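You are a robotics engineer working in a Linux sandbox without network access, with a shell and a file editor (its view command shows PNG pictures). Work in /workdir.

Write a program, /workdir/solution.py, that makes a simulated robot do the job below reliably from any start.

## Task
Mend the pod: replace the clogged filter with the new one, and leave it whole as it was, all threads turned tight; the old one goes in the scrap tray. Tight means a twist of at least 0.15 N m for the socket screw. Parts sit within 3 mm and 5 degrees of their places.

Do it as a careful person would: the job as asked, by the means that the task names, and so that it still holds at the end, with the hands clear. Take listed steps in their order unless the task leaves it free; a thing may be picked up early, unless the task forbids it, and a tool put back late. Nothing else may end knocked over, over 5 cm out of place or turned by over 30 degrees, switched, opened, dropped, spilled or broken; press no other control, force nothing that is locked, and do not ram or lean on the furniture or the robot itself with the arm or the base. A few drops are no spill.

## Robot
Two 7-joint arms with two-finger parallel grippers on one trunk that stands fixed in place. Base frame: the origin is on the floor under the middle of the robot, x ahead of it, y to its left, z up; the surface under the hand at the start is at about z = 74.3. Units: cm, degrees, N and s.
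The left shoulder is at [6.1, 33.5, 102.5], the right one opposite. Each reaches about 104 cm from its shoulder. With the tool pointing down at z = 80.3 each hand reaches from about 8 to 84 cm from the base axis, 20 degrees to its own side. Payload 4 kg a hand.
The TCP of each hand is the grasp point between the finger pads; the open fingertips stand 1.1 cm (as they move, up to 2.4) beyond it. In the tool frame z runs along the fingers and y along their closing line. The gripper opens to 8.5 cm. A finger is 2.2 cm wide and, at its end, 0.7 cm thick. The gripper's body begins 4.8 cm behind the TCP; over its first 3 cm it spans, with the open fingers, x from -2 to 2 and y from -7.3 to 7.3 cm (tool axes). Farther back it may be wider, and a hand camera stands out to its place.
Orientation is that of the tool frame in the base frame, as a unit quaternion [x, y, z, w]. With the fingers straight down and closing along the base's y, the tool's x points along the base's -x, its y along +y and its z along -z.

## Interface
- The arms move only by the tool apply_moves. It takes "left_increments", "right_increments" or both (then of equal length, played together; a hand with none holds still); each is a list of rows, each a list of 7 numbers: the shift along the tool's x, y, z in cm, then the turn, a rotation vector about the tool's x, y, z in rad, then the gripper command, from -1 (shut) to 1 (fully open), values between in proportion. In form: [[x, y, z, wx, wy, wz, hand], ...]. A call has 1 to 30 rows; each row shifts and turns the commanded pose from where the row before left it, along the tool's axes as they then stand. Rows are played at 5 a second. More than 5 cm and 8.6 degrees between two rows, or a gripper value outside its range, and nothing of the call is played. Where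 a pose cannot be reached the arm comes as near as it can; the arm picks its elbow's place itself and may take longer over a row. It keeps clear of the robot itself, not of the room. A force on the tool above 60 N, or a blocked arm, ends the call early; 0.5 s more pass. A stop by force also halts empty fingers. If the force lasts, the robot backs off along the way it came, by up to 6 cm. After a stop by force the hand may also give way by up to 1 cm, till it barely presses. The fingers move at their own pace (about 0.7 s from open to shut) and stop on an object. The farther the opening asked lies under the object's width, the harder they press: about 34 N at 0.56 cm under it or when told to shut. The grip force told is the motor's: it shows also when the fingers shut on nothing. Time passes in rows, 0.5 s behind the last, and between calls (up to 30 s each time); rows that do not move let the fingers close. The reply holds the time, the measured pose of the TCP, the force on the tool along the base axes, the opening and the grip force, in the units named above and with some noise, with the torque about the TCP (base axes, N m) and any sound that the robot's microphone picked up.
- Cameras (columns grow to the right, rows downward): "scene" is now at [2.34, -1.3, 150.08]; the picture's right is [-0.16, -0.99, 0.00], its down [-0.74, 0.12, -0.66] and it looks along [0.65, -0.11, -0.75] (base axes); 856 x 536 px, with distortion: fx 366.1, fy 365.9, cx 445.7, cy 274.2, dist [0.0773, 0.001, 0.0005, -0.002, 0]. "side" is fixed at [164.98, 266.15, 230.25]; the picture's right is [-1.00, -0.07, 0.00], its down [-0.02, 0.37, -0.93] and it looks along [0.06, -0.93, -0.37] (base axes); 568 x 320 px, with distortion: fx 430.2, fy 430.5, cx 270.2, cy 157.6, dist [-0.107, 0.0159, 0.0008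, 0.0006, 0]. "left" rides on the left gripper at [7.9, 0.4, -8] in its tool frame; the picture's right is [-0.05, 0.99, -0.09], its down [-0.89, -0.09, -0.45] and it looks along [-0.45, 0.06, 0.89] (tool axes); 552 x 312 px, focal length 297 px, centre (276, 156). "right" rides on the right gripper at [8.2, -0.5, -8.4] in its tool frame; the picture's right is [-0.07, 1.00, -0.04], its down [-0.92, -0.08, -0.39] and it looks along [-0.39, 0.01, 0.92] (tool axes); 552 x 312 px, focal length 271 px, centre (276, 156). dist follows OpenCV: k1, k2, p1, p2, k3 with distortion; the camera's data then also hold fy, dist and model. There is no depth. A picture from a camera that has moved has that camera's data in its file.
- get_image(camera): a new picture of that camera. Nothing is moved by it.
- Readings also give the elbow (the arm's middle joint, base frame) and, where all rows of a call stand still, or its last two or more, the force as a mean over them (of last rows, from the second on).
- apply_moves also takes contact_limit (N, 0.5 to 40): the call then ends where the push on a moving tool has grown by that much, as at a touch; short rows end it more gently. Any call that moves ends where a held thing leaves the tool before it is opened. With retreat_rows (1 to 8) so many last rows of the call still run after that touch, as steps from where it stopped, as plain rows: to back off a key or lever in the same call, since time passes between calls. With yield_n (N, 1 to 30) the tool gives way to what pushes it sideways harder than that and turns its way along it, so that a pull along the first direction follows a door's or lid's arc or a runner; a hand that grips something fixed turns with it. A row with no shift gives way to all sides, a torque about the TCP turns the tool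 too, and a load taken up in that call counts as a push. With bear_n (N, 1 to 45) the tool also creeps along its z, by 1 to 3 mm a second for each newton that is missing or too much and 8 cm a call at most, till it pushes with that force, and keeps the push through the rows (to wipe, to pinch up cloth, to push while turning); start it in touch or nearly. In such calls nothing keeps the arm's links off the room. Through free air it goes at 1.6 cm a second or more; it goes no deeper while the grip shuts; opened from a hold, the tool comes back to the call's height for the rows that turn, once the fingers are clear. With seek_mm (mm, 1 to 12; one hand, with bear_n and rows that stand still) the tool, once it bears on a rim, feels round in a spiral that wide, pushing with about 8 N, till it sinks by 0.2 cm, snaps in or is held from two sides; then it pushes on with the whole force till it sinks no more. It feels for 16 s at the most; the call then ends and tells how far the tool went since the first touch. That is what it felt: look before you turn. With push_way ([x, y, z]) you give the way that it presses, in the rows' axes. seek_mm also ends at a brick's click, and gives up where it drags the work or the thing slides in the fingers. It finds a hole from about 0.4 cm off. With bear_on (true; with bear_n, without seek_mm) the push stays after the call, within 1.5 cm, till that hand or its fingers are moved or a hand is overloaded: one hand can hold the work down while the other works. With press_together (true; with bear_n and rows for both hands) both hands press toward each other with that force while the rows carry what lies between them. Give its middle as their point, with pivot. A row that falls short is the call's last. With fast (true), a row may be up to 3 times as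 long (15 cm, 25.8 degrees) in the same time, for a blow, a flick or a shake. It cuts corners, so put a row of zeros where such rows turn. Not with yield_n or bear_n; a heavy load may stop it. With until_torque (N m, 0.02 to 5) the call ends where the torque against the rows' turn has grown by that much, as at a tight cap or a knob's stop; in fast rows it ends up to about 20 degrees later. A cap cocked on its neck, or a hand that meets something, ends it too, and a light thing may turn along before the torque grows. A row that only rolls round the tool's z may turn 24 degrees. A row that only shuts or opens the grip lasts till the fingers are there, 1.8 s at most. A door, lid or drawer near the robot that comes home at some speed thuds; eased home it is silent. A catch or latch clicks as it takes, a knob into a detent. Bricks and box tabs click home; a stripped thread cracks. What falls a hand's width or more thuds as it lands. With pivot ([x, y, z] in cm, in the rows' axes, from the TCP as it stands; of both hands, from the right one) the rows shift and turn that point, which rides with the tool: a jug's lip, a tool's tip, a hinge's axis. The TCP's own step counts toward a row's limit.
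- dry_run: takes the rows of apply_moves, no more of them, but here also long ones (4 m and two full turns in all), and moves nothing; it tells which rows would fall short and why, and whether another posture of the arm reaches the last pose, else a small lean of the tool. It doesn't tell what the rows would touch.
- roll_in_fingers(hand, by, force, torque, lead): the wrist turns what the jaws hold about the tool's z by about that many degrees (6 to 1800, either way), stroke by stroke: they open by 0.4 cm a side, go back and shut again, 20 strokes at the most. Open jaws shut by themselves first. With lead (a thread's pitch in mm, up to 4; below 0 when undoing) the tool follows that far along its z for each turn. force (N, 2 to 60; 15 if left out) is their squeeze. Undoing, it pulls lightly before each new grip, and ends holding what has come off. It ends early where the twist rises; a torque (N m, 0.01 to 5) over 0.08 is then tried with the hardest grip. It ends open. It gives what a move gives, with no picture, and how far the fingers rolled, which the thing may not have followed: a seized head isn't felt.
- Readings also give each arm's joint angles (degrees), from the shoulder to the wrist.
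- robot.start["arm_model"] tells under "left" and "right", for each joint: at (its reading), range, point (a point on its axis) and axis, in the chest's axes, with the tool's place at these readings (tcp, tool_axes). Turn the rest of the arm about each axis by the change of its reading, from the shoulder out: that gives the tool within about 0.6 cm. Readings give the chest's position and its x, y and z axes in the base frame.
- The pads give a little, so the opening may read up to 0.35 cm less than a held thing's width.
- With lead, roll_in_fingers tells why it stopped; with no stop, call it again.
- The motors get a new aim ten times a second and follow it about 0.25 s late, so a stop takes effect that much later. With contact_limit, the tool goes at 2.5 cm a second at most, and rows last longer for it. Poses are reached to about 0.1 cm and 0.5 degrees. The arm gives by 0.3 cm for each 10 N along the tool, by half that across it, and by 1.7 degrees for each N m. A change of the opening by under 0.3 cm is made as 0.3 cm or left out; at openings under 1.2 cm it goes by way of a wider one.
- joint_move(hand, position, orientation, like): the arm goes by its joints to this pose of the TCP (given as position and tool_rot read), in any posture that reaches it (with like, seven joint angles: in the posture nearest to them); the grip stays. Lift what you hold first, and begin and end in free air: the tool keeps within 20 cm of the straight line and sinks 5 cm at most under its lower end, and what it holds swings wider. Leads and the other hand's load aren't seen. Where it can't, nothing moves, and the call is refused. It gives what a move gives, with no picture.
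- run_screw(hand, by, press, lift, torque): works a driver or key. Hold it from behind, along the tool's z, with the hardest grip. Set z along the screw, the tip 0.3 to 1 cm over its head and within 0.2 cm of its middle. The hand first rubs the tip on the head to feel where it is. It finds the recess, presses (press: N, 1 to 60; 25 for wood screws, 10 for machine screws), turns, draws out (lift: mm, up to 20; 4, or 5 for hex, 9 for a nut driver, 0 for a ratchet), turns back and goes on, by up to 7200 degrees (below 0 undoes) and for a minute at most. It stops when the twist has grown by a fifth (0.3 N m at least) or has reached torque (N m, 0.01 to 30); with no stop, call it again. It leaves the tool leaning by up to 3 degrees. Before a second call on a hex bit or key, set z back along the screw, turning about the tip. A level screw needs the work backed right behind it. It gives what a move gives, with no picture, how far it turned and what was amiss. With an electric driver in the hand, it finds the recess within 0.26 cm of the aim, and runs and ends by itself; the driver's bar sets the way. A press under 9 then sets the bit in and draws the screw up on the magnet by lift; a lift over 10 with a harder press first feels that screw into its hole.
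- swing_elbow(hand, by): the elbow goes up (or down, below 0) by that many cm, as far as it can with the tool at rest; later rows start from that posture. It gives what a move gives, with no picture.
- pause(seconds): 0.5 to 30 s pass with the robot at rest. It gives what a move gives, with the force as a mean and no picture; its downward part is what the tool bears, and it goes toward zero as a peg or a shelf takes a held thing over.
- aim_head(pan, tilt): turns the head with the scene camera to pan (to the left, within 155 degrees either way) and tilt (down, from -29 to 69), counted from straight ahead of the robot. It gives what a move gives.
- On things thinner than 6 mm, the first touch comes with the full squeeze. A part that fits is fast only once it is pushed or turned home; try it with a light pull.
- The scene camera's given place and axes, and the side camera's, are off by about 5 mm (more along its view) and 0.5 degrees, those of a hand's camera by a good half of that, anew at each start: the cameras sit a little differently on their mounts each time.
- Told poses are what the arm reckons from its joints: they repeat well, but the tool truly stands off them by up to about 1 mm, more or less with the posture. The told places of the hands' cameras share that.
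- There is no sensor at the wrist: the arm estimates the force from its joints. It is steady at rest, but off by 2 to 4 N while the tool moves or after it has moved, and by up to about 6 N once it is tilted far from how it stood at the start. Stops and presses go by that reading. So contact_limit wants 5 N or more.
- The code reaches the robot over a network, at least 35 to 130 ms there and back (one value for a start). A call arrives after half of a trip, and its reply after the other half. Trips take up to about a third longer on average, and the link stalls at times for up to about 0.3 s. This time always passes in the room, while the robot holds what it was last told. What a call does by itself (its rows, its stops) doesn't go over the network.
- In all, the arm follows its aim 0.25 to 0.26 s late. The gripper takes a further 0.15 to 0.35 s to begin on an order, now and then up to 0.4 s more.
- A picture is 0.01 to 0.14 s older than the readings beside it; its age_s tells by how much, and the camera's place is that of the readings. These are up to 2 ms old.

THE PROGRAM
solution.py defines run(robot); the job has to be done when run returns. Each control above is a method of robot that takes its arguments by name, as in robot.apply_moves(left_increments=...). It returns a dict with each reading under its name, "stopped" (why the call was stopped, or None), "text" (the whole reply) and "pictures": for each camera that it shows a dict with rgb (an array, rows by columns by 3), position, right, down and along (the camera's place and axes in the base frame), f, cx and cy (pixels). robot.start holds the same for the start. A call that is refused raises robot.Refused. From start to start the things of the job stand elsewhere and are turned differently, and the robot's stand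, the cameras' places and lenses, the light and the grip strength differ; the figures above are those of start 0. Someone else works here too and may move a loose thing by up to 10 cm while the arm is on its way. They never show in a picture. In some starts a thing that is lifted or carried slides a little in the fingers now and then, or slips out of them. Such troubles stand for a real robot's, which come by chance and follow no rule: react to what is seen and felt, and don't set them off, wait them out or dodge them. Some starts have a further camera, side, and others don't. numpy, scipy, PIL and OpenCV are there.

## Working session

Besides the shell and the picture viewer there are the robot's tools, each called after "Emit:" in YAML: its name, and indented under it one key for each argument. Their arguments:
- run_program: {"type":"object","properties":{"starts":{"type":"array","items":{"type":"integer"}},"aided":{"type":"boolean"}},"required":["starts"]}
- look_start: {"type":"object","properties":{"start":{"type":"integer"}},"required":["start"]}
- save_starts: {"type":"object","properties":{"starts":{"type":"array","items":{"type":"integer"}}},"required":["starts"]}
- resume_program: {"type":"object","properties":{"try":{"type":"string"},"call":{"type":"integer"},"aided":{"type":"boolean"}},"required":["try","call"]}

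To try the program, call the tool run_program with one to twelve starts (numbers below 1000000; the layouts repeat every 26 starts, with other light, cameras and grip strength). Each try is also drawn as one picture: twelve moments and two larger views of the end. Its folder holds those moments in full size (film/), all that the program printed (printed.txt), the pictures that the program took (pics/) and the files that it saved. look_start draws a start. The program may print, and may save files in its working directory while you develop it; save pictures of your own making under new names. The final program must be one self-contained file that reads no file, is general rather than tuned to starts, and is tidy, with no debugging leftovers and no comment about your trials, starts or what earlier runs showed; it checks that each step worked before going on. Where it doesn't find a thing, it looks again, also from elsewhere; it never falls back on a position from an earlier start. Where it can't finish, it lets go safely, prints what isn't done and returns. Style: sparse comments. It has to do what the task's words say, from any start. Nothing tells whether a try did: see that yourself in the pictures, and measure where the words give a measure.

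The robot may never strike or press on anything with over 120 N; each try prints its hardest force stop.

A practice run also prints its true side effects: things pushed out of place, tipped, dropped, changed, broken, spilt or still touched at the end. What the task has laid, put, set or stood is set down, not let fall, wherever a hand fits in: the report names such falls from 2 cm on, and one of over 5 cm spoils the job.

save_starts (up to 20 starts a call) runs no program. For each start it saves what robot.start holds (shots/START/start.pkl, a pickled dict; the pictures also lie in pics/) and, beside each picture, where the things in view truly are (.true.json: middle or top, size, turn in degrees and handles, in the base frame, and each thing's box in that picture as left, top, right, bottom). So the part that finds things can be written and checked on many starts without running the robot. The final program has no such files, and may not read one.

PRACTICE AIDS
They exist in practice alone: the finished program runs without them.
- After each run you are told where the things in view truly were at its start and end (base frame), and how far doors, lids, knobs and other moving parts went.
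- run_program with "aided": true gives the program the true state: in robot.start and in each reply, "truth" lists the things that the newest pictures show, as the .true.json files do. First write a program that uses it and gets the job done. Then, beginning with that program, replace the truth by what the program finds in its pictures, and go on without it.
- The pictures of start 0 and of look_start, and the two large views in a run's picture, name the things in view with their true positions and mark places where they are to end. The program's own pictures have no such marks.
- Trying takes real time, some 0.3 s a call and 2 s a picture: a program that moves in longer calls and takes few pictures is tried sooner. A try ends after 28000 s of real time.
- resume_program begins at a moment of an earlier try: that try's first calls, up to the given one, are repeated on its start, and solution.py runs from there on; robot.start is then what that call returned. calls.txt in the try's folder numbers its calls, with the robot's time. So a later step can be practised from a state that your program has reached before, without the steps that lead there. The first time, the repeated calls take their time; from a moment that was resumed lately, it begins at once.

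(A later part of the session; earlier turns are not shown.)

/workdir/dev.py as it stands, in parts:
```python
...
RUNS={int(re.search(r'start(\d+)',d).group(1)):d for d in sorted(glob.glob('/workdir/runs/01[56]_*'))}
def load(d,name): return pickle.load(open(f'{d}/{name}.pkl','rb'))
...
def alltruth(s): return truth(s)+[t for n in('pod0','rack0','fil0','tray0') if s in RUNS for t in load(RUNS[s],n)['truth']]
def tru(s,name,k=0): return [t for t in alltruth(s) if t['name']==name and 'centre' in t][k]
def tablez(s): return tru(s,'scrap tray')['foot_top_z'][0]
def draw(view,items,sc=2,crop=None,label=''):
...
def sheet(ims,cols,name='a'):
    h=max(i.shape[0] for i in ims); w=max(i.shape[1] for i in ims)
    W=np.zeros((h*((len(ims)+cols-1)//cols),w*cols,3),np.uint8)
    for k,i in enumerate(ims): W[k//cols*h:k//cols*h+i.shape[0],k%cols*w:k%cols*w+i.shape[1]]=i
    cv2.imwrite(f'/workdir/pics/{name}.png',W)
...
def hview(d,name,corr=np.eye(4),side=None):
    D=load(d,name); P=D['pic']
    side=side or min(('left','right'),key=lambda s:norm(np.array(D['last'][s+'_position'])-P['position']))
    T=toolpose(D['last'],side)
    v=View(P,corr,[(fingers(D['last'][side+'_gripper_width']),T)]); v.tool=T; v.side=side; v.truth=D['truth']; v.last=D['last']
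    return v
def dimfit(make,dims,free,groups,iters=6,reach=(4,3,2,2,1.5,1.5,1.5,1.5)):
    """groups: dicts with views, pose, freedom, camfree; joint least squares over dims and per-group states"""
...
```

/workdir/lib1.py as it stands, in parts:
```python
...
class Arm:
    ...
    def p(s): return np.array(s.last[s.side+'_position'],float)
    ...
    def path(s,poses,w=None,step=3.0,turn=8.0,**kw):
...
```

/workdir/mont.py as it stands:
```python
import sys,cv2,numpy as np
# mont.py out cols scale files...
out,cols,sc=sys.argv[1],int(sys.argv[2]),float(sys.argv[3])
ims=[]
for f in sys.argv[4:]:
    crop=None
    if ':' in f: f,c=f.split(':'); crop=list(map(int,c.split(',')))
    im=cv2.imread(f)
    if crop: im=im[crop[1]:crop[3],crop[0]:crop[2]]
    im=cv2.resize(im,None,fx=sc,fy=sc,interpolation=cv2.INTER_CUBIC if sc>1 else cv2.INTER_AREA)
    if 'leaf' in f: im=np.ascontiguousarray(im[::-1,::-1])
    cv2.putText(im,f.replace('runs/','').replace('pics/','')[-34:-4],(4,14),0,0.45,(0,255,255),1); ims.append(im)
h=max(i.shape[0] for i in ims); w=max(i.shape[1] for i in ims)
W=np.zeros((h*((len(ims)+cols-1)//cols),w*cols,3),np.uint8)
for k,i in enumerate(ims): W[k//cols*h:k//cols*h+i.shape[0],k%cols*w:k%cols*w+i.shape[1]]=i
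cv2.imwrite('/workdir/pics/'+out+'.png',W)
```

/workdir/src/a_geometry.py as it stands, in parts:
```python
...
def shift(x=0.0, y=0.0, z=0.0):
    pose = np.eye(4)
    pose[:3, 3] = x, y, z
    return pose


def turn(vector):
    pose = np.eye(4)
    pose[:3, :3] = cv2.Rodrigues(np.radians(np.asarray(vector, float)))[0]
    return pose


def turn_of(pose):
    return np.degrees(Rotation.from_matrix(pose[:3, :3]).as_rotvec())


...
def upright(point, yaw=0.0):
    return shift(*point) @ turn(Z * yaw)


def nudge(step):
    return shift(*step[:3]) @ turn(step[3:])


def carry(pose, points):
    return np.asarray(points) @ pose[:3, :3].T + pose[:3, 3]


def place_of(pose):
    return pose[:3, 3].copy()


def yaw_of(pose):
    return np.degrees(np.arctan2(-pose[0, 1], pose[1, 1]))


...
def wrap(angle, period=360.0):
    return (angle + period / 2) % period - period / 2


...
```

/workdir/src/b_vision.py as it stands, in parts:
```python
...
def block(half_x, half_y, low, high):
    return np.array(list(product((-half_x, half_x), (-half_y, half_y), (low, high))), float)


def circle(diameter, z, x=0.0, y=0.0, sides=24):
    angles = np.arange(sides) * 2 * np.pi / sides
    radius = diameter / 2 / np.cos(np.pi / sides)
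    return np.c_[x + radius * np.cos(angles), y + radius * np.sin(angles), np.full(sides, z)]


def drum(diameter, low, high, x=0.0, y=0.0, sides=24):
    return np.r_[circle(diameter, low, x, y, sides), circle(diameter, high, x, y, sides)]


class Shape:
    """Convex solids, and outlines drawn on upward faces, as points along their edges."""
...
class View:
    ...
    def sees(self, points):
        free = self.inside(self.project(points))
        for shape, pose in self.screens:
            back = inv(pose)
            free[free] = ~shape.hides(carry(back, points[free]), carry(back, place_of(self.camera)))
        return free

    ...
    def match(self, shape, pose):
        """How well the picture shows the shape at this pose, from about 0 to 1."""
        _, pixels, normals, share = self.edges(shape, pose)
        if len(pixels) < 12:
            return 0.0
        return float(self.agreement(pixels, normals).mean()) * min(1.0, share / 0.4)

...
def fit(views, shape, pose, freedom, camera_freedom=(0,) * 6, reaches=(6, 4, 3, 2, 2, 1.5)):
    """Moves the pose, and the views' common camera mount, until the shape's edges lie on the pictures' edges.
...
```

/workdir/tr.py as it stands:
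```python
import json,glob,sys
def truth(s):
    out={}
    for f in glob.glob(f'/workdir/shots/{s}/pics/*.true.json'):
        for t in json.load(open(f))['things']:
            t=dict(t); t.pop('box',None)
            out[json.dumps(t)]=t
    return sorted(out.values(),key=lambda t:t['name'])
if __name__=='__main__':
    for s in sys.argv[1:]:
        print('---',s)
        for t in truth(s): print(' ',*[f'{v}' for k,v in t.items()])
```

View /workdir/pics/a.png

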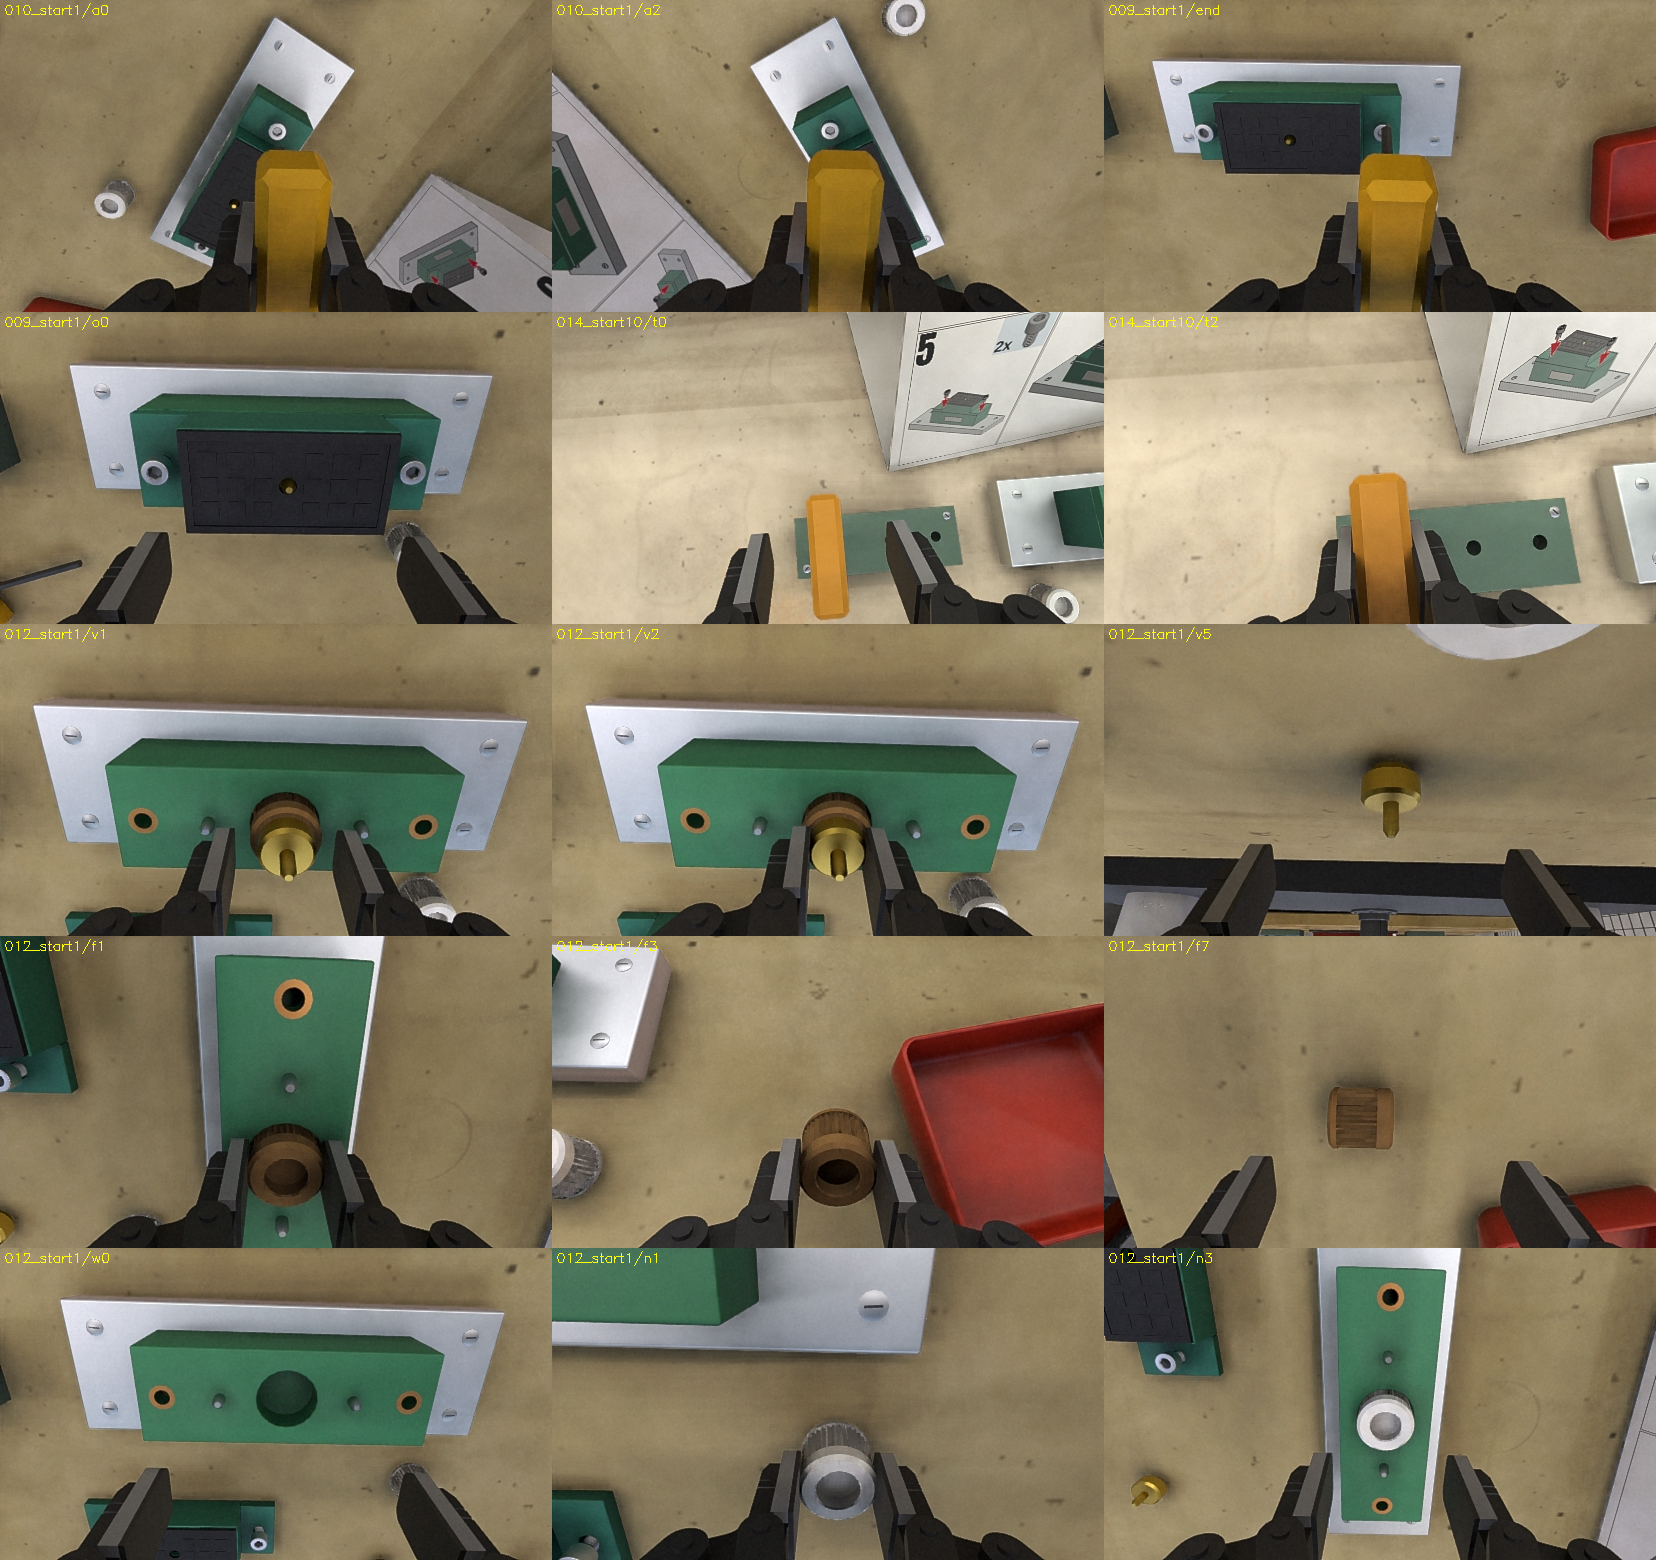

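```bash
cd /workdir; cat >> dev.py <<'EOF'
def mkpads():
    side=[(k*x,z) for k in(-1,1) for x,z in((1.093,-2.662),(1.093,0.652),(0.964,0.953),(0.663,1.082))]
    return Shape([np.array([(x,k*y,z) for x,z in side for y in ys]) for ys in((4.287,4.439),(4.439,4.957)) for k in(-1,1)],spacing=0.2)
PADS=mkpads()
@functools.cache
def calib(s,side='left'):
    W=[hview(RUNS[s],n) for n in ['pod0','pod1','pod2','rack0','rack1','fil0','fil1','tray0']]; W=[w for w in W if w.side==side]
    for w in W: w.screens=[]; w.camera=inv(w.tool)@w.camera
    return fit(W,PADS,np.eye(4),[0]*6,[.3,.3,.5,.3,.3,.3],(16,12,8,6,4,3,2,1.5,1.5))[1]
POD0=Shape([block(4.15,12.95,0,1.95),block(2.585,7.61,1.95,7.0),block(2.555,4.76,7,9.45),drum(1.29,7,7.8,0,6.32),drum(1.29,7,7.8,0,-6.32)],[circle(.7,7.8,0,y,12) for y in(6.32,-6.32)])
@functools.cache
def podpose(s):
    t=tru(s,'suction plate'); P=upright([*t['centre'][:2],tablez(s)],t['yaw']+90)
    return fit([hview(RUNS[s],f'pod{i}',calib(s)) for i in range(5)],POD0,P,[1,1,1,0,0,3])[0]
def six(D): return np.r_[place_of(D),turn_of(D)]
EOF
cat > d_parts.py <<'EOF'
from dev import *
def mkkey(L,w,c,e,k,sd):
    ring=[(sy*a,sz*b) for sy in(-1,1) for sz in(-1,1) for a,b in((w,w-c),(w-c,w))]
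    H=np.array([(sx*x,y*q,10.3+z*q) for sx in(-1,1) for x,q in((L-e,1),(L,k)) for y,z in ring])
    return Shape([H,drum(sd,0,9.3,sides=12)],spacing=0.3)
def mkrack(hx,hy,h,d,y1,y2,y3): return Shape([block(hx,hy,0,h)],[circle(d,h,0,y,12) for y in(y1,y2,y3)])
kd=dict(L=3.8,w=1.1,c=0.5,e=0.4,k=0.7,sd=0.62); rd=dict(hx=2.7,hy=7.2,h=5,d=0.8,y1=5,y2=-1,y3=-5)
G=[];GR=[]
for s,d in RUNS.items():
    t=tru(s,'tee handle hex key'); P=upright([*t['centre'][:2],podpose(s)[2,3]+0.6],yaw_of(podpose(s)))
    V=[hview(d,f'rack{i}',calib(s)) for i in range(2)]
    if s==10: V+=[hview('runs/014_start10',n,calib(s)) for n in('t0','t1')]
    R0=P@shift(0,-5,-0.6)
    for v in V: v.screens.append((mkrack(**rd),R0))
    G.append(dict(views=V,pose=P,freedom=[.3,.3,.3,0.01,0.01,3],camfree=[0]*6,s=s))
    V=[hview(d,f'rack{i}',calib(s)) for i in range(2)]+[hview(d,'pod0',calib(s))]
    for v in V: v.screens.append((mkkey(**kd),P))
    GR.append(dict(views=V,pose=R0,freedom=[.5,.5,.1,0,0,3],camfree=[0]*6,s=s,key=G[-1]))
for d,ns in(('runs/010_start1',['a0','a1','a2','a3']),):
    for n in ns:
        v=hview(d,n,calib(1)); G.append(dict(views=[v],pose=v.tool@shift(0,0,10.4)@turn(X*180),freedom=[.3,.3,.3,0.01,0.01,1],camfree=[0]*6,s=n))
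dimfit(mkkey,kd,list(kd),G,iters=12,reach=(8,6,5,4,3,2,2,1.5))
dimfit(mkrack,rd,list(rd),GR,iters=14,reach=(12,10,8,6,5,4,3,2,2,1.5))
for g in GR:
    R=g['pose']@nudge(g['state'][:6]); K=g['key']['pose']@nudge(g['key']['state'][:6])
    print(g['s'],six(inv(podpose(g['s']))@R)[[0,1,2,5]],six(inv(R)@K)[[0,1,2,5]],g['key']['state'][:3])
for g in G[14:]: print(g['state'][:6])
ims=[draw(g['views'][i],[(S,g['pose']@nudge(g['state'][:6]))],2.3,(550,420)) for g,i,S in[(G[3],1,mkkey(**kd)),(G[1],3,mkkey(**kd)),(G[14],0,mkkey(**kd)),(GR[3],1,mkrack(**rd)),(GR[4],0,mkrack(**rd)),(GR[5],2,mkrack(**rd))]]
sheet(ims,3)
EOF
python3 d_parts.py
```

```text
rms 0.282 {'L': 3.812, 'w': 1.098, 'c': 0.394, 'e': 0.391, 'k': 0.651, 'sd': 0.742}
rms 0.272 {'hx': 2.498, 'hy': 6.987, 'h': 5.034, 'd': 0.821, 'y1': 4.555, 'y2': -1.002, 'y3': -5.003}
1 [-0.46 26.04  0.02 -0.01] [-0.02  4.54  0.66 -0.  ] [0.03 0.04 0.07]
10 [-0.52 26.01  0.08  0.09] [-0.03  4.49  0.6  -0.14] [-0.07 -0.08  0.08]
0 [-0.47 26.02  0.01 -0.09] [0.   4.52 0.67 0.07] [ 0.03 -0.    0.09]
11 [-0.46 26.01  0.09  0.05] [-0.01  4.5   0.74 -0.09] [-0.    0.05  0.22]
12 [-0.5  26.03  0.08  0.1 ] [-0.    4.47  0.46 -0.18] [-0.06 -0.02 -0.06]
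13 [-0.55 26.02  0.08  0.1 ] [-0.04  4.5   0.67 -0.03] [ 0.04 -0.12  0.15]
14 [-0.49 26.05  0.11  0.11] [-0.02  4.48  0.56 -0.04] [0.03 0.03 0.06]
15 [-0.44 26.01  0.04  0.05] [-0.03  4.5   0.69 -0.02] [0.06 0.03 0.13]
2 [-0.5  25.99  0.13  0.08] [-0.01  4.48  0.72 -0.02] [-0.03 -0.05  0.25]
3 [-0.23 26.01 -0.   -0.02] [-0.06  4.53  0.68  0.1 ] [ 0.05 -0.    0.07]
4 [-0.48 26.05  0.05  0.16] [-0.04  4.47  0.87 -0.11] [0.02 0.01 0.33]
5 [-0.44 26.    0.1   0.04] [ 0.05  4.51  0.82 -0.12] [ 0.08 -0.01  0.33]
7 [-0.44 26.    0.07 -0.04] [-0.02  4.53  0.67  0.04] [0.01 0.05 0.14]
9 [-0.49 26.01  0.1   0.04] [-0.01  4.5   0.64 -0.06] [ 0.06 -0.02  0.13]
[-0.07  0.03 -0.02  0.    0.    0.05]
[-0.04  0.05 -0.06  0.    0.    0.09]
[-0.03  0.02 -0.   -0.    0.    0.  ]
[-0.05  0.02 -0.06 -0.    0.    0.09]
```

```bash
cd /workdir; cat > d_parts2.py <<'EOF'
from dev import *
C=calib(1); P=podpose(1); d='runs/012_start1'
def mkbody(hx,hy,h,dy,dd,dh,iy,io,ii,wd): return Shape([block(4.15,12.95,0,1.95),block(hx,hy,1.95,h)]+[drum(dd,h,dh,0,y,12) for y in(dy,-dy)],[circle(k,h,0,y,16) for y in(iy,-iy) for k in(io,ii)]+[circle(wd,h)])
bd=dict(hx=2.6,hy=7.6,h=6.2,dy=3.4,dd=0.6,dh=7.3,iy=6.3,io=1.3,ii=0.8,wd=3.15)
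G=[dict(views=[hview(d,n,C) for n in('w0','w1')],pose=P,freedom=[.1,.1,.003,0,0,.3],camfree=[0]*6)]
def mkfil(D,b,cap,pd,foot): return Shape([drum(D,cap,3),drum(pd,foot,cap),drum(D,0,foot)],[circle(b,3)],0.3)
def mkval(D,z0,z1,sd,st,pd,c): return Shape([drum(pd,0,z0,sides=12),np.r_[drum(D,z0,z1-c),circle(D-2*c,z1)],np.r_[drum(sd,z1,st,sides=12),circle(sd*.6,2.8,sides=12)]],[],0.25)
fd=dict(D=3,b=1.7,cap=2.3,pd=2.8,foot=0.3); vd=dict(D=2.3,z0=0.5,z1=1.4,sd=.6,st=2.6,pd=1.5,c=0.1)
for dd,ns in((d,['v0','v1','f0','f1','n3']),('runs/011_start1',['o0','o1','o2'])):
  for n in ns:
    v=hview(dd,n,C); v.screens+=[(Shape([drum(3.3,6,8.6)]),P)]; G[0]['views'].append(v)
dimfit(mkbody,bd,list(bd),G,iters=8)
ims=[draw(G[0]['views'][i],[(mkbody(**bd),P@nudge(G[0]['state'][:6]))],1.3,(410,400)) for i in (0,-1)]
def groups(name,h,files):
    out={}
    for f in files:
        v=hview(*f[:-4].rsplit('/',1),C)
        for t in v.truth or []:
            if t['name']==name and t['tilt']<3:
                c=np.array(t['centre'])
                if norm(c-place_of(v.camera))<22 and v.sees(c[None])[0]:
                    v.screens.append((mkbody(**bd),P)); v.name=f[-6:-4]
                    for u in v.truth:
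                        if u['name']=='touch valve' and name!=u['name']: v.screens.append((mkval(**vd),shift(*u['centre'])@shift(z=-1.4)))
                        if 'filter' in u['name'] and 'valve' in name: v.screens.append((mkfil(**fd),shift(*u['centre'])@shift(z=-1.5)))
                    out.setdefault(tuple(c),[]).append(v)
    return [dict(views=V,pose=shift(*c)@shift(z=-h/2),freedom=[.1,.1,.01,0,0,0],camfree=[0]*6) for c,V in out.items()]
files=sorted(glob.glob('runs/012_start1/*.pkl')+glob.glob('runs/011_start1/o?.pkl')+glob.glob('runs/013_start1/v?.pkl'))
print({t['name'] for t in load(d,'f1')['truth']})
for name,h,mk,dims in(('clogged filter',3,mkfil,dict(fd)),('new filter',3,mkfil,dict(fd)),('touch valve',2.8,mkval,vd)):
    G=groups(name,h,files); dimfit(mk,dims,[k for k in dims if not(k=='pd' and h<3)],G,iters=10,reach=(4,3,2,2,1.5))
    for g in G: print([v.name for v in g['views']],g['state'][:3],np.array([v.match(mk(**dims),g['pose']@nudge(g['state'][:6])) for v in g['views']]))
    ims+=[draw(v,[(mk(**dims),g['pose']@nudge(g['state'][:6]))],3.7,(410,400),v.name) for g in G for v in g['views'] if v.name in (('f3','o2','n1','n3') if h==3 else('v1','o2'))]
sheet(ims,4)
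EOF
python3 d_parts2.py
```

```text
rms 0.31 {'hx': 2.588, 'hy': 7.615, 'h': 6.224, 'dy': 3.416, 'dd': 0.58, 'dh': 7.352, 'iy': 6.335, 'io': 1.303, 'ii': 0.767, 'wd': 3.137}
{'new filter', 'clogged filter', 'scrap tray', 'vacuum pod leaflet', 'touch valve', 'tee handle hex key', 'suction plate', 'socket screw'}
rms 0.387 {'D': 2.988, 'b': 1.649, 'cap': 2.289, 'pd': 2.961, 'foot': 0.137}
['o0', 'o1', 'o2', 'f1', 'v0', 'v1', 'v2'] [ 0.08 -0.03 -0.02] [0.85 0.86 0.52 0.64 0.85 0.83 0.46]
['f0', 'v3'] [ 0.07  0.   -0.  ] [0.89 0.85]
['f2'] [-0.01  0.02 -0.  ] [0.68]
['f4', 'f5'] [ 0.03 -0.06 -0.01] [0.8  0.43]
rms 0.406 {'D': 2.977, 'b': 1.65, 'cap': 2.313, 'pd': 2.753, 'foot': 0.263}
['n0', 'n5'] [ 0.06  0.   -0.  ] [0.69 0.58]
['n1'] [ 0.02 -0.06 -0.  ] [0.59]
['n2'] [ 0.04  0.03 -0.  ] [0.59]
['n3', 'v6', 'v7'] [ 0.05 -0.03 -0.01] [0.95 0.66 0.79]
rms 0.331 {'D': 2.288, 'z0': 0.565, 'z1': 1.515, 'sd': 0.575, 'st': 2.553, 'c': 0.144}
['o0', 'o1', 'o2', 'v0', 'v1', 'v2', 'v7'] [ 0.07 -0.04 -0.01] [0.7  0.71 0.65 0.67 0.69 0.63 0.72]
['f4', 'n5', 'v4', 'v5'] [ 0.02 -0.04  0.02] [0.71 0.56 0.72 0.65]
['v3'] [ 0.11  0.   -0.  ] [0.67]
['v6'] [ 0.07 -0.02  0.  ] [0.7]
```

View /workdir/pics/a.png

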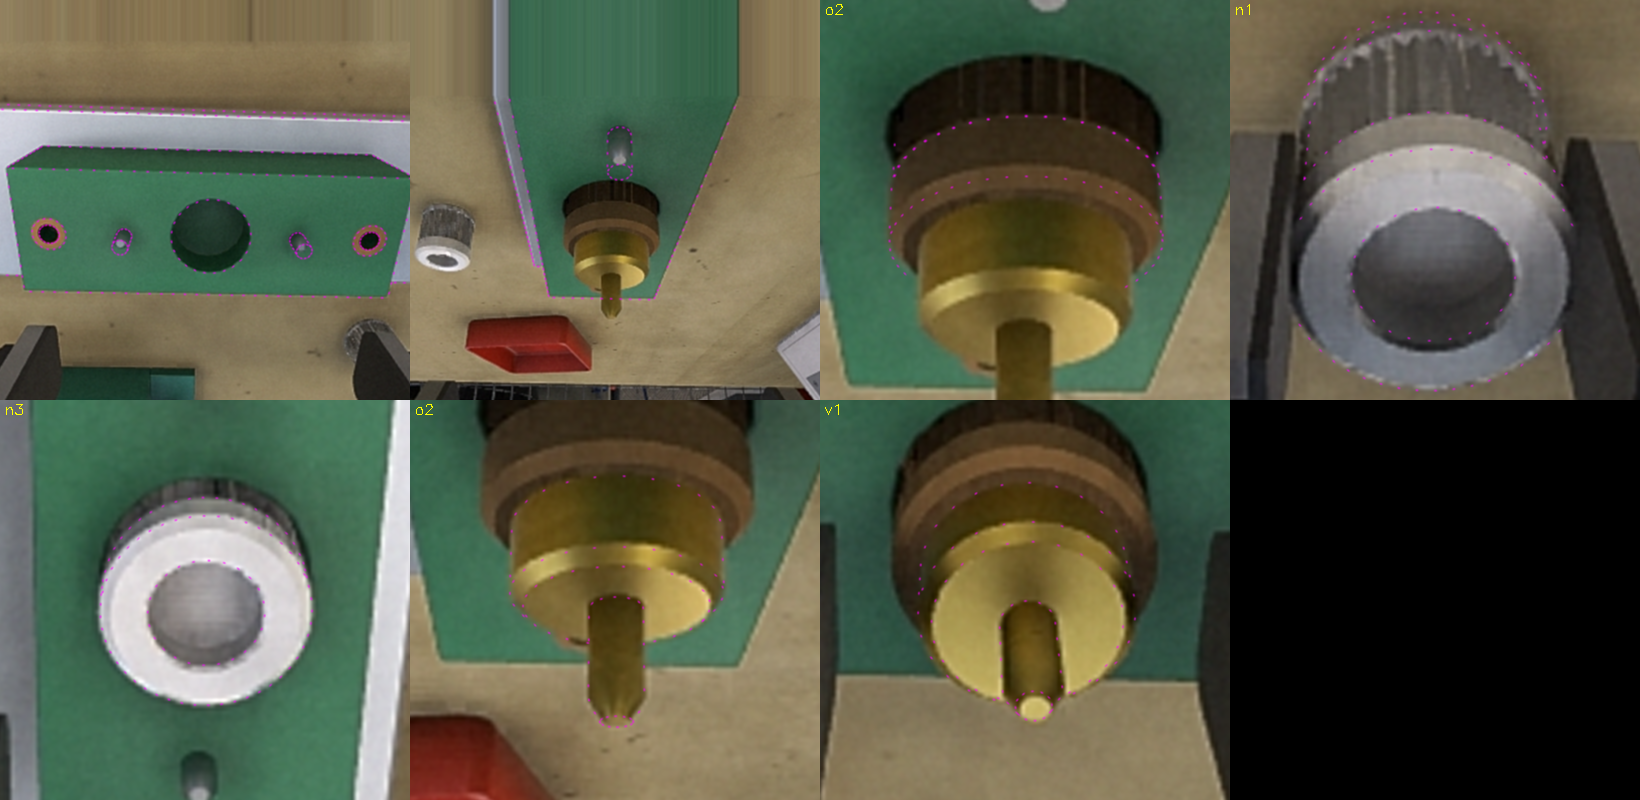

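```bash
cd /workdir; python3 - <<'EOF'
s=open('d_parts2.py').read()
s=s.replace("def mkfil(D,b,cap,pd,foot): return Shape([drum(D,cap,3),drum(pd,foot,cap),drum(D,0,foot)],[circle(b,3)],0.3)","def mkfil(D,b,cap,pd,foot,c,ch): return Shape([np.r_[drum(D,cap,3-ch),circle(D-2*c,3)],drum(pd,foot,cap),np.r_[circle(2.4,0),circle(D,foot)]],[circle(b,3)],0.3)")
s=s.replace("foot=0.3)","foot=0.55,c=0.13,ch=0.13)")
open('d_parts2.py','w').write(s)
EOF
python3 d_parts2.py | sed -n 3,12p; python3 - <<'EOF'
import sys; sys.path.insert(0,'/workdir')
from dev import *
for s in range(16):
    T=alltruth(s); p=tru(s,'suction plate'); P=upright([*p['centre'][:2],p['centre'][2]-7.85],p['yaw']+90)
    o=f'{s:2} pod {p["centre"][:2]} {p["yaw"]+90:4.0f}'
    for n in('vacuum pod leaflet','scrap tray','new filter'):
        t=[t for t in T if t['name']==n and 'centre' in t]
        if t: t=t[0]; o+=f' | {carry(inv(P),t["centre"])[:2].round(1)}'+(f' {t["size"]} {wrap(t["yaw"]-p["yaw"]):.0f}' if n!='new filter' else '')
    print(o)
print([t for t in alltruth(3) if 'tray' in t['name']][:2])
EOF
python3 mont.py b 2 2.5 shots/0/pics/000_side.png:130,60,450,260 $(ls shots/*/pics/000_side.png | sed -n 3p):130,60,450,260
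```

```text
rms 0.365 {'D': 3.003, 'b': 1.673, 'cap': 2.236, 'pd': 2.951, 'foot': 0.596, 'c': 0.159, 'ch': 0.162}
['o0', 'o1', 'o2', 'f1', 'v0', 'v1', 'v2'] [ 0.06 -0.06  0.01] [0.83 0.83 0.77 0.69 0.86 0.81 0.43]
['f0', 'v3'] [ 0.03 -0.01 -0.  ] [0.81 0.77]
['f2'] [ 0.   -0.03 -0.  ] [0.64]
['f4', 'f5'] [-0.01 -0.07 -0.01] [0.69 0.54]
rms 0.359 {'D': 3.006, 'b': 1.65, 'cap': 2.3, 'pd': 2.885, 'foot': 0.545, 'c': 0.064, 'ch': 0.098}
['n0', 'n5'] [ 0.03 -0.01 -0.  ] [0.64 0.56]
['n1'] [-0.01 -0.07  0.  ] [0.4]
['n2'] [ 0.06 -0.03 -0.  ] [0.44]
['n3', 'v6', 'v7'] [ 0.05 -0.05  0.  ] [0.86 0.46 0.72]
 0 pod [69.9, -2.7]  -10 | [21.1 -0.7] [38.8, 17.8, 24.5] -13 | [ -8.3 -18.1] [13.6, 10.7, 2.9] -112 | [  2.2 -24.4]
 1 pod [67.3, 20.3]    8 | [ 30.1 -12.9] [45.1, 20.7, 28.5] 5 | [ -6.4 -34.5] [12.8, 10.6, 3.1] 13 | [ -9.  -10.4]
 2 pod [68.0, 16.4]   15 | [23.9  8.6] [43.2, 19.8, 27.3] -1 | [ -8.3 -33. ] [12.8, 11.2, 3.0] 4 | [  4.6 -25.8]
 3 pod [66.4, 15.2]    8 | [23.3 -5.5] [44.5, 20.4, 28.1] -11 | [-12.8 -20. ] [13.7, 10.4, 3.0] -6 | [ -0.9 -25.8]
 4 pod [67.8, 22.1]    7 | [24.1 12.3] [44.3, 20.3, 28.0] -7 | [ 13.  -24.1] [12.8, 11.8, 3.0] 75 | [-14.6  -3.1]
 5 pod [70.9, 13.7]   10 | [34.  -0.7] [39.8, 18.2, 25.1] -2 | [ -2.9 -33.1] [12.2, 10.9, 3.0] -15 | [ 3.3 15.8]
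 6 pod [68.1, 23.9]    3 | [-12.6 -24.1]
 7 pod [66.9, 15.1]   10 | [24.6 -4.5] [45.0, 20.6, 28.4] -2 | [ -3.2 -35.5] [12.1, 11.0, 3.0] -26 | [ 6.9 11.8]
 8 pod [66.6, 20.6]    2 | [-13.3  -3.6]
 9 pod [68.4, -3.3]   -5 | [ 26.7 -12.3] [44.2, 20.2, 27.9] 1 | [  1.9 -23.1] [13.0, 11.7, 2.9] 26 | [ 5.6 16.5]
10 pod [70.6, -9.2]   -8 | [19.1  2.6] [44.3, 20.3, 28.0] 7 | [ -7.8 -34.3] [13.2, 11.6, 2.9] -21 | [-7.7  9.6]
11 pod [70.0, 16.6]    6 | [24.1 -7.8] [45.4, 20.8, 28.7] -7 | [ -6.1 -32.4] [12.7, 10.8, 3.0] 18 | [6.6 2.1]
12 pod [67.3, 13.7]    7 | [20.3  9.4] [39.4, 18.1, 24.9] -11 | [ -4.1 -33.9] [12.6, 10.3, 3.2] -42 | [ -8.5 -17.7]
13 pod [71.2, 26.5]   14 | [26.6 -4.6] [45.1, 20.7, 28.5] 8 | [-18.2 -12.1] [13.3, 11.5, 3.2] -63 | [  7.8 -11.7]
14 pod [64.2, 23.2]    9 | [30.8 -8.4] [44.5, 20.4, 28.1] 9 | [  5.6 -23.7] [12.3, 10.6, 3.2] -41 | [7.9 1.4]
15 pod [66.2, 27.3]    7 | [29.2 12.9] [44.3, 20.3, 28.0] 3 | [-14.2 -13.9] [12.8, 10.8, 3.2] 154 | [ 8.3 19.1]
[{'name': 'scrap tray', 'top': [56.5, -6.4, 74.6], 'size': [12.7, 9.4], 'yaw': -88.0}, {'name': 'scrap tray', 'centre': [56.5, -6.4, 75.7], 'size': [13.7, 10.4, 3.0], 'yaw': -88.0, 'tilt': 0, 'foot_top_z': [74.2, 77.2]}]
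```

View /workdir/pics/b.png

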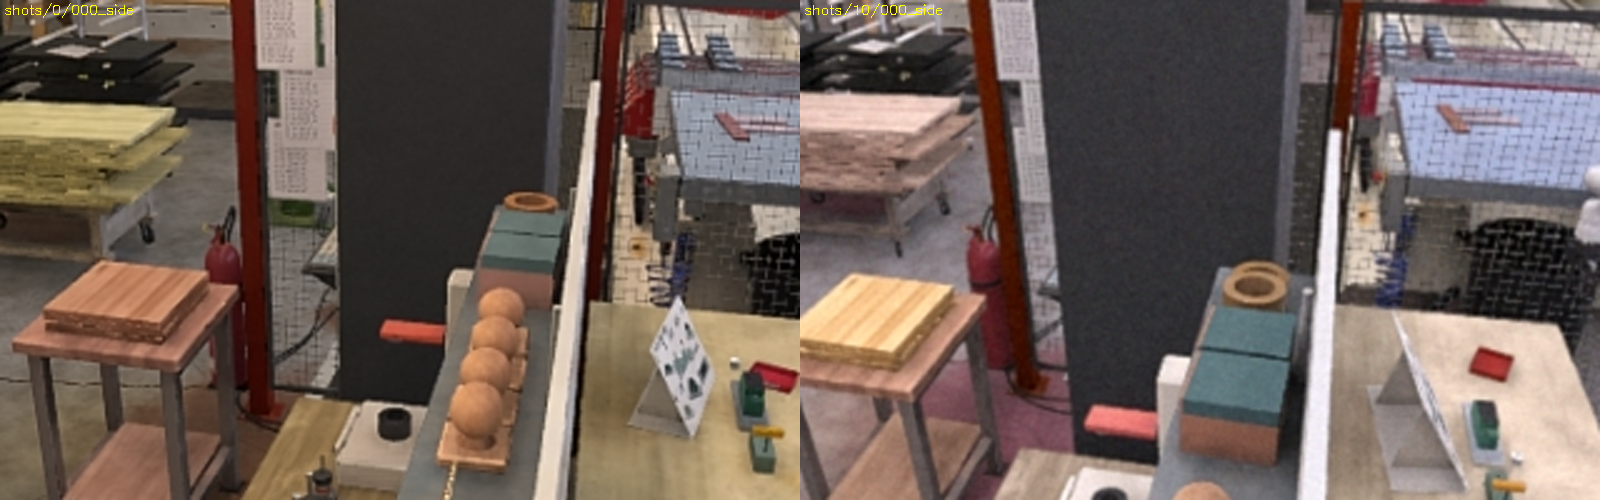

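```bash
cd /workdir; sed -n '/def joints/,$p' runs/014_start10/solution.py | tail -n +2; echo ------; sed -n '/def joints/,$p' runs/013_start1/solution.py | tail -n +2; echo -----; cut -c1-190 runs/014_start10/printed.txt | grep -v TRUE | head -40
```

```text
def run(robot):
    L=Arm(robot,'left'); Rr=Arm(robot,'right')
    Rr.posture([-25,10,0,85,0,85,0]); L.posture([-20,15,0,85,0,80,20])
    PI=35
    K=np.array([74.6,21.0,85.0]); R=down(-8,PI); G=K-R.apply([0,0,0.5])
    L.go(G+UP*8,R,w=5); L.pic('t0'); L.go(G,contact_limit=8); L.pic('t1'); L.grip(0); L.show(); L.pic('t2')
    tip=L.R.inv().apply(K-UP*10.3-L.p); tip[1]=0
    L.go(G+UP*12); tr(L.pic('t3'),'key')
    def at(c,yaw): R=down(yaw,PI); return (np.array(c)-R.apply(tip),R)
    def arc(c,a,b): n=int(np.ceil(abs(b-a)/8)); return [at(c,a+(b-a)*i/n) for i in range(1,n+1)]
    S=np.array([69.65,-15.5,81.9])
    L.path([at(S+UP*4,-8)]); L.joints(); L.path(arc(S+UP*4,-8,-68)); L.joints(); L.path([at(S+UP*0.5,-68)]); tr(L.pic('t4'),'key'); L.show('over',tip)
    def seat(y):
        L.path([at(S+UP*0.3,y),at(S-UP*0.65,y)],step=0.4); L.show('in',tip)
        if (L.p+L.R.apply(tip))[2]>S[2]-0.3:
            L.path([at(S-UP*0.3+0.012*j*np.array([np.cos(j*0.9),np.sin(j*0.9),0]),y+6*np.sin(j)) for j in range(24)]+[at(S-UP*0.65,y)]); L.show('spiral',tip)
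    for i in range(3):
        seat(-68); L.path(arc(S-UP*0.65,-68,-4)+[at(S-UP*0.65,-8)]); L.show('turned',tip)
        L.path([at(S+UP*0.4,-8)]+arc(S+UP*0.4,-8,-68)*(i<2),step=0.5); L.joints()
    tr(L.pic('t5'),'key','screw')
    for i in range(6):
        seat(-8)
        for a in range(-8,-68,-15): L.path(arc(S-UP*0.65,a,a-15-4*(a==-53))); print('  ',a-15,L.T,L.F,L.last['stopped'],[x for x in L.last['text'].split('\n') if 'sound' in x or 'hear' in x])
        L.path([at(S-UP*0.65,-68),at(S+UP*0.4,-68)]+arc(S+UP*0.4,-68,-8),step=0.5); tr(L.pic('t6'),'key','screw')
------
def probe(L,c,z0,z1,offs,tag):
    for o in offs:
        L.go([c[0]+o[0],c[1]+o[1],z0]); a=L.p
        L.go([c[0]+o[0],c[1]+o[1],z1],step=0.2); print(tag,o,'from',a[:2]-c,'to',L.p[:2]-c,round(L.p[2],2),L.F,(L.last['stopped'] or '')[:20])
        L.go([*L.cp[:2],z0])
def spin(L,p,y0,y1,dz=0):
    n=int(np.ceil(abs(y1-y0)/23))
    return [(p+UP*dz*(i/n),down(y0+(y1-y0)*i/n)) for i in range(1,n+1)]
def run(robot):
    L=Arm(robot,'left'); C=np.array([67.3,20.27])
    L.go([50.05,8.0,88],down(8),w=4); L.go([50.05,8.0,77.1]); L.grip(1.8); L.go([50,8,88]); L.go([*C,88]); L.go([*C,85.2]); tr(L.pic('v6'),'valve')
    probe(L,C,85.0,84.0,[(0.15,0),(0,0.25),(-0.25,0),(0,-0.3)],'valve')
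    L.go([*C,85]); L.go([*C,84.0],step=0.2); L.show(); L.grip(4); L.go([*C,88]); tr(L.pic('v7'),'valve')
    L.go([52.18,25.9,88],down(98),w=7); L.go([52.18,25.9,76.9]); L.grip(4.6); L.go([52.18,25.9,88]); L.go([*C,88]); tr(L.pic('p5'),'plate')
    L.go([*C,82.9],contact_limit=8,step=0.3); L.show('plate')
    if L.p[2]>83.3: L.rows([[0]*6+[L.g]]*2,bear_n=8,seek_mm=3); L.sync(); L.show('seek')
    L.grip(7); L.go([*C,88]); tr(L.pic('p6'),'plate','screw','valve','new')
    L.go([62.6,50.35,92],down(8),w=5); L.go([62.6,50.35,85.1]); L.grip(0); L.go([62.6,50.35,96])
    for k,xy in enumerate([(66.46,26.48)]):
        rim=92.8
        P=lambda z: np.array([*xy,z])
        L.go(P(96)); L.path(spin(L,P(96),8,128),turn=23.5); tr(L.pic('k6'),'key')
        for i in range(8):
            L.go(P(rim+0.3)); L.go(P(rim-0.3),step=0.3)
            if L.p[2]>rim-0.1:
                sp=[(P(rim-0.3)+0.02*j*np.array([np.cos(j*0.9),np.sin(j*0.9),0]),down(128+6*np.sin(j))) for j in range(12)]
                L.path(sp+[(P(rim-0.3),down(128))]); L.show('spiral')
            L.go(P(rim-0.7),step=0.3)
            L.path(spin(L,L.cp,128,-116)+[(L.cp,down(-112))],turn=23.5,until_torque=0.5); L.show('turned')
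            if L.last['stopped']: break
            rim=L.p[2]+0.5
            L.go(P(rim+0.4),step=0.4); L.path(spin(L,L.cp,-112,128),turn=23.5)
        tr(L.pic('k7'),'screw','key')
        for i in range(14):
            L.rows([[0,0,0,0,0,0.14,-1]]); L.sync(); L.show('more')
        tr(L.pic('k8'),'screw','key')
-----
posture 8.5 [ 41.08 -49.15 110.21] d [0. 0. 0.] [  0.1   0.1 -25. ] F [-0.2  1.5 -1. ] Tz -0.02 w 8.51 0.1  
[-27.5, 10.2, -3.0, 84.8, 0.5, 85.2, -0.4] None
posture 15.3 [ 45.37  47.25 106.74] d [0. 0. 0.] [0. 0. 0.] F [ 2.4 -0.1  1.3] Tz 0.1 w 8.51 0.1  
[-17.7, 14.9, 3.1, 85.0, -0.9, 80.0, 20.9] None
 24.6 [74.36 20.97 85.41] d [ 0.04 -0.07  0.  ] [  0.3 -35.   -8.1] F [ 0.6 -0.5  1.7] Tz 0.12 w 2.2 40.7  
[50.6, 54.1, 15.8, 46.5, 9.8, 51.8, -40.7] [230.0, -150.0]
[20.5, 56.8, -26.8, 44.1, 2.2, 52.9, 36.9] [150.0, -230.0]
over 33.0 [ 69.73 -15.5   82.35] d [ 0.08 -0.   -0.05] [  0.2 -35.1 -67.9] F [1.1 0.3 0. ] Tz 0.01 w 2.2 40.7  
in 34.6 [ 69.7  -15.56  81.87] d [ 0.05 -0.06  0.62] [  0.1 -35.2 -67.9] F [0.  1.9 7.3] Tz -0.07 w 2.2 40.5  
spiral 40.2 [ 69.63 -15.6   81.46] d [-0.02 -0.1   0.21] [ -0.3 -35.  -68. ] F [-2.  -0.6  3.1] Tz 0.15 w 2.2 40.7  
turned 42.6 [ 69.63 -15.49  81.42] d [-0.02  0.01  0.17] [  0.1 -34.9  -8.1] F [-0.1  2.6  2.6] Tz -0.3 w 2.2 40.9  
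[20.2, 58.2, -26.3, 48.0, 1.7, 47.9, 38.0] [160.0, -240.0]
in 46.9 [ 69.68 -15.56  81.84] d [ 0.03 -0.06  0.59] [ -0.1 -35.1 -67.9] F [0.2 0.9 7.5] Tz 0.1 w 2.2 40.3  
spiral 52.6 [ 69.67 -15.57  81.47] d [ 0.02 -0.07  0.22] [  0.1 -35.1 -68. ] F [-0.8 -0.3  2. ] Tz -0.03 w 2.2 40.7  
turned 55.0 [ 69.65 -15.45  81.44] d [-0.    0.05  0.19] [  0.3 -35.1  -8.2] F [-0.9  3.6  3.2] Tz -0.4 w 2.2 40.6  
[20.2, 58.3, -26.2, 48.0, 1.1, 47.9, 38.7] [160.0, -240.0]
in 59.3 [ 69.67 -15.56  81.86] d [ 0.02 -0.06  0.61] [  0.2 -35.1 -68. ] F [-1.3  0.5  7.2] Tz 0.13 w 2.2 40.3  
spiral 64.9 [ 69.67 -15.57  81.53] d [ 0.02 -0.07  0.28] [  0.  -35.1 -67.9] F [0.2 2.  3.7] Tz 0.03 w 2.2 41.1  
turned 67.3 [ 69.66 -15.44  81.47] d [0.01 0.06 0.22] [  0.3 -35.   -7.9] F [0.4 2.  3.1] Tz -0.25 w 2.2 40.6  
[52.7, 56.2, 20.9, 49.3, 4.7, 47.9, -39.5] [240.0, -160.0]
in 70.2 [ 69.66 -15.45  81.46] d [0.01 0.05 0.21] [ -0.  -35.2  -7.8] F [1.5 1.4 2.9] Tz 0.01 w 2.2 41.1  
   -23 [-0.1  -0.2  -0.18] [1.1 0.7 2.5] None []
   -38 [-0.08 -0.1  -0.22] [1.5 1.5 2.8] None []
   -53 [-0.23 -0.23 -0.17] [0.9 1.8 3.7] None []
   -68 [-0.17 -0.13  0.07] [ 0.8 -0.6  4.2] None []
in 79.2 [ 69.67 -15.45  81.45] d [0.02 0.05 0.2 ] [  0.  -35.1  -8.1] F [2.2 2.2 3.9] Tz -0.18 w 2.2 40.9  
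   -23 [-0.1  -0.29 -0.08] [1.2 0.2 1.8] None []
   -38 [-0.06 -0.29 -0.01] [ 1.  -0.8  3.3] None []
   -53 [-0.59 -0.4  -0.12] [1.1 1.8 1.7] None []
   -68 [-0.36 -0.08 -0.04] [ 1.3 -1.2  3.6] None []
in 88.4 [ 69.66 -15.42  81.42] d [0.01 0.08 0.17] [  0.  -35.2  -8.1] F [1.1 1.  3.7] Tz 0.01 w 2.2 40.4  
   -23 [-0.24 -0.1  -0.15] [1.8 1.  3.9] None []
   -38 [-0.26 -0.08 -0.15] [1.  0.4 3.4] None []
   -53 [-0.19 -0.21 -0.02] [ 2.7 -2.4  3.2] None []
   -68 [-0.3  -0.47  0.26] [ 0.4 -2.8  2.2] None []
in 97.7 [ 69.67 -15.45  81.42] d [0.02 0.05 0.17] [ -0.1 -35.1  -7.9] F [1.5 0.1 2.5] Tz -0.07 w 2.2 40.9  
   -23 [-0.06 -0.31  0.29] [ 1.3 -1.6  3. ] None []
   -38 [-0.3  -0.51  0.44] [ 1.1 -0.8  1.3] None []
   -53 [-0.14 -0.27  0.7 ] [ 0.9 -1.   2.1] None []
   -68 [-0.47 -0.38  1.24] [-1.2 -1.7  1.1] None []
```

```bash
cd /workdir; python3 -c "
import pickle
d=pickle.load(open('shots/1/start.pkl','rb'))
print(d.keys()); print(d['arm_model']['left']); print(d['arm_model']['right']['range'],d['arm_model']['right']['point'][:2])
for s in range(16):
    d=pickle.load(open(f'shots/{s}/start.pkl','rb')); print(s,d['left_position'],d['right_position'],d['head pan, tilt'],d['chest position'],d['pictures']['scene']['rgb'].shape[:2],round(d['pictures']['scene']['f']),d['pictures']['left']['f'],d['pictures']['right']['f'],d['pictures']['left']['rgb'].shape[:2])
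"
```

```text
dict_keys(['stopped', 'text', 't', 'left_position', 'left_tool_rot', 'left_contact_force', 'left_ft_torque', 'left_gripper_width', 'left_gripper_force', 'left_joint angles', 'left_elbow', 'right_position', 'right_tool_rot', 'right_contact_force', 'right_ft_torque', 'right_gripper_width', 'right_gripper_force', 'right_joint angles', 'right_elbow', 'chest position', 'chest axes', 'head pan, tilt', 'pictures', 'arm_model'])
{'at': [127.32, -42.27, 73.32, 85.94, 41.71, 104.05, 132.75], 'range': [[-175.0, 175.0], [-126.0, 126.0], [-175.0, 175.0], [2.0, 145.0], [-175.0, 175.0], [-117.0, 117.0], [-175.0, 175.0]], 'point': [[6.0, 33.0, -12.84], [6.43, 32.67, 0.0], [15.51, 43.54, 15.57], [23.67, 54.54, 31.55], [37.01, 39.5, 37.07], [44.0, 31.97, 39.66], [44.02, 31.94, 22.92]], 'axis': [[0.0, 0.0, -1.0], [0.7953, -0.6063, 0.0], [0.4078, 0.5349, 0.74], [0.6581, 0.3897, -0.6443], [0.6603, -0.7099, 0.245], [0.7321, 0.6812, 0.001], [0.0024, -0.0011, -1.0]], 'slides': [False, False, False, False, False, False, False], 'tcp': [44.06, 31.92, 8.71], 'tool_axes': [[-1.0, -0.0034, -0.0024], [-0.0034, 1.0, -0.0011], [0.0024, -0.0011, -1.0]]}
[[-175.0, 175.0], [-126.0, 126.0], [-175.0, 175.0], [2.0, 145.0], [-175.0, 175.0], [-117.0, 117.0], [-175.0, 175.0]] [[6.0, -33.0, -12.84], [6.19, -33.5, 0.0]]
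0 [44.32, 12.06, 108.17] [44.69, -31.07, 105.42] [-9.3, 48.9] [0.01, -0.0, 102.47] (536, 856) 366 296.7 270.6 (312, 552)
1 [44.04, 31.94, 111.19] [45.15, -8.34, 111.8] [8.8, 50.3] [0.02, -0.01, 102.47] (536, 856) 327 325.5 329.7 (312, 552)
2 [47.6, 26.27, 105.89] [43.94, -13.56, 106.5] [0.9, 47.4] [-0.02, 0.01, 102.48] (536, 856) 385 307.3 296.9 (312, 552)
3 [47.69, 26.05, 105.98] [44.97, -9.6, 105.47] [19.5, 59.7] [-0.0, -0.01, 102.49] (536, 856) 415 288.7 304.0 (312, 552)
4 [42.75, 33.6, 110.51] [44.83, -10.09, 108.02] [11.6, 48.9] [0.0, 0.01, 102.48] (536, 856) 309 286.4 323.5 (312, 552)
5 [40.64, 21.52, 110.17] [45.11, -8.94, 104.28] [-0.6, 46.1] [-0.0, 0.02, 102.47] (536, 856) 396 265.9 310.5 (312, 552)
6 [44.58, 31.02, 107.28] [37.27, -5.24, 104.69] [11.4, 49.0] [0.01, -0.0, 102.47] (536, 856) 371 297.8 326.1 (312, 552)
7 [47.47, 26.52, 104.49] [44.23, -12.51, 105.36] [-0.4, 46.1] [0.01, 0.0, 102.49] (536, 856) 408 311.6 307.2 (312, 552)
8 [42.03, 34.49, 108.36] [37.57, -2.19, 110.79] [27.0, 53.5] [0.01, 0.0, 102.49] (536, 856) 389 305.7 294.1 (312, 552)
9 [43.46, 15.07, 105.22] [46.06, -28.88, 106.8] [-3.4, 49.0] [-0.01, 0.01, 102.48] (536, 856) 384 293.6 307.5 (312, 552)
10 [44.89, 9.51, 104.14] [43.69, -32.21, 112.04] [-24.7, 49.9] [0.01, 0.0, 102.49] (536, 856) 405 298.0 320.6 (312, 552)
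11 [49.95, 37.9, 102.53] [53.35, -10.33, 102.07] [3.2, 48.2] [0.01, 0.01, 102.48] (536, 856) 388 265.9 263.0 (312, 552)
12 [46.02, 28.82, 102.35] [49.94, -21.37, 103.15] [-13.5, 45.4] [0.01, -0.0, 102.49] (536, 856) 407 300.4 284.0 (312, 552)
13 [41.46, 35.08, 112.57] [37.3, -5.0, 111.88] [10.7, 49.5] [0.01, -0.01, 102.49] (536, 856) 351 269.2 281.6 (312, 552)
14 [44.43, 41.15, 111.18] [37.43, -3.95, 107.32] [3.8, 47.5] [0.01, 0.0, 102.48] (536, 856) 416 298.7 301.1 (312, 552)
15 [44.64, 44.04, 110.64] [37.6, -0.53, 102.53] [15.9, 51.0] [0.0, -0.01, 102.5] (536, 856) 324 326.4 269.7 (312, 552)
```

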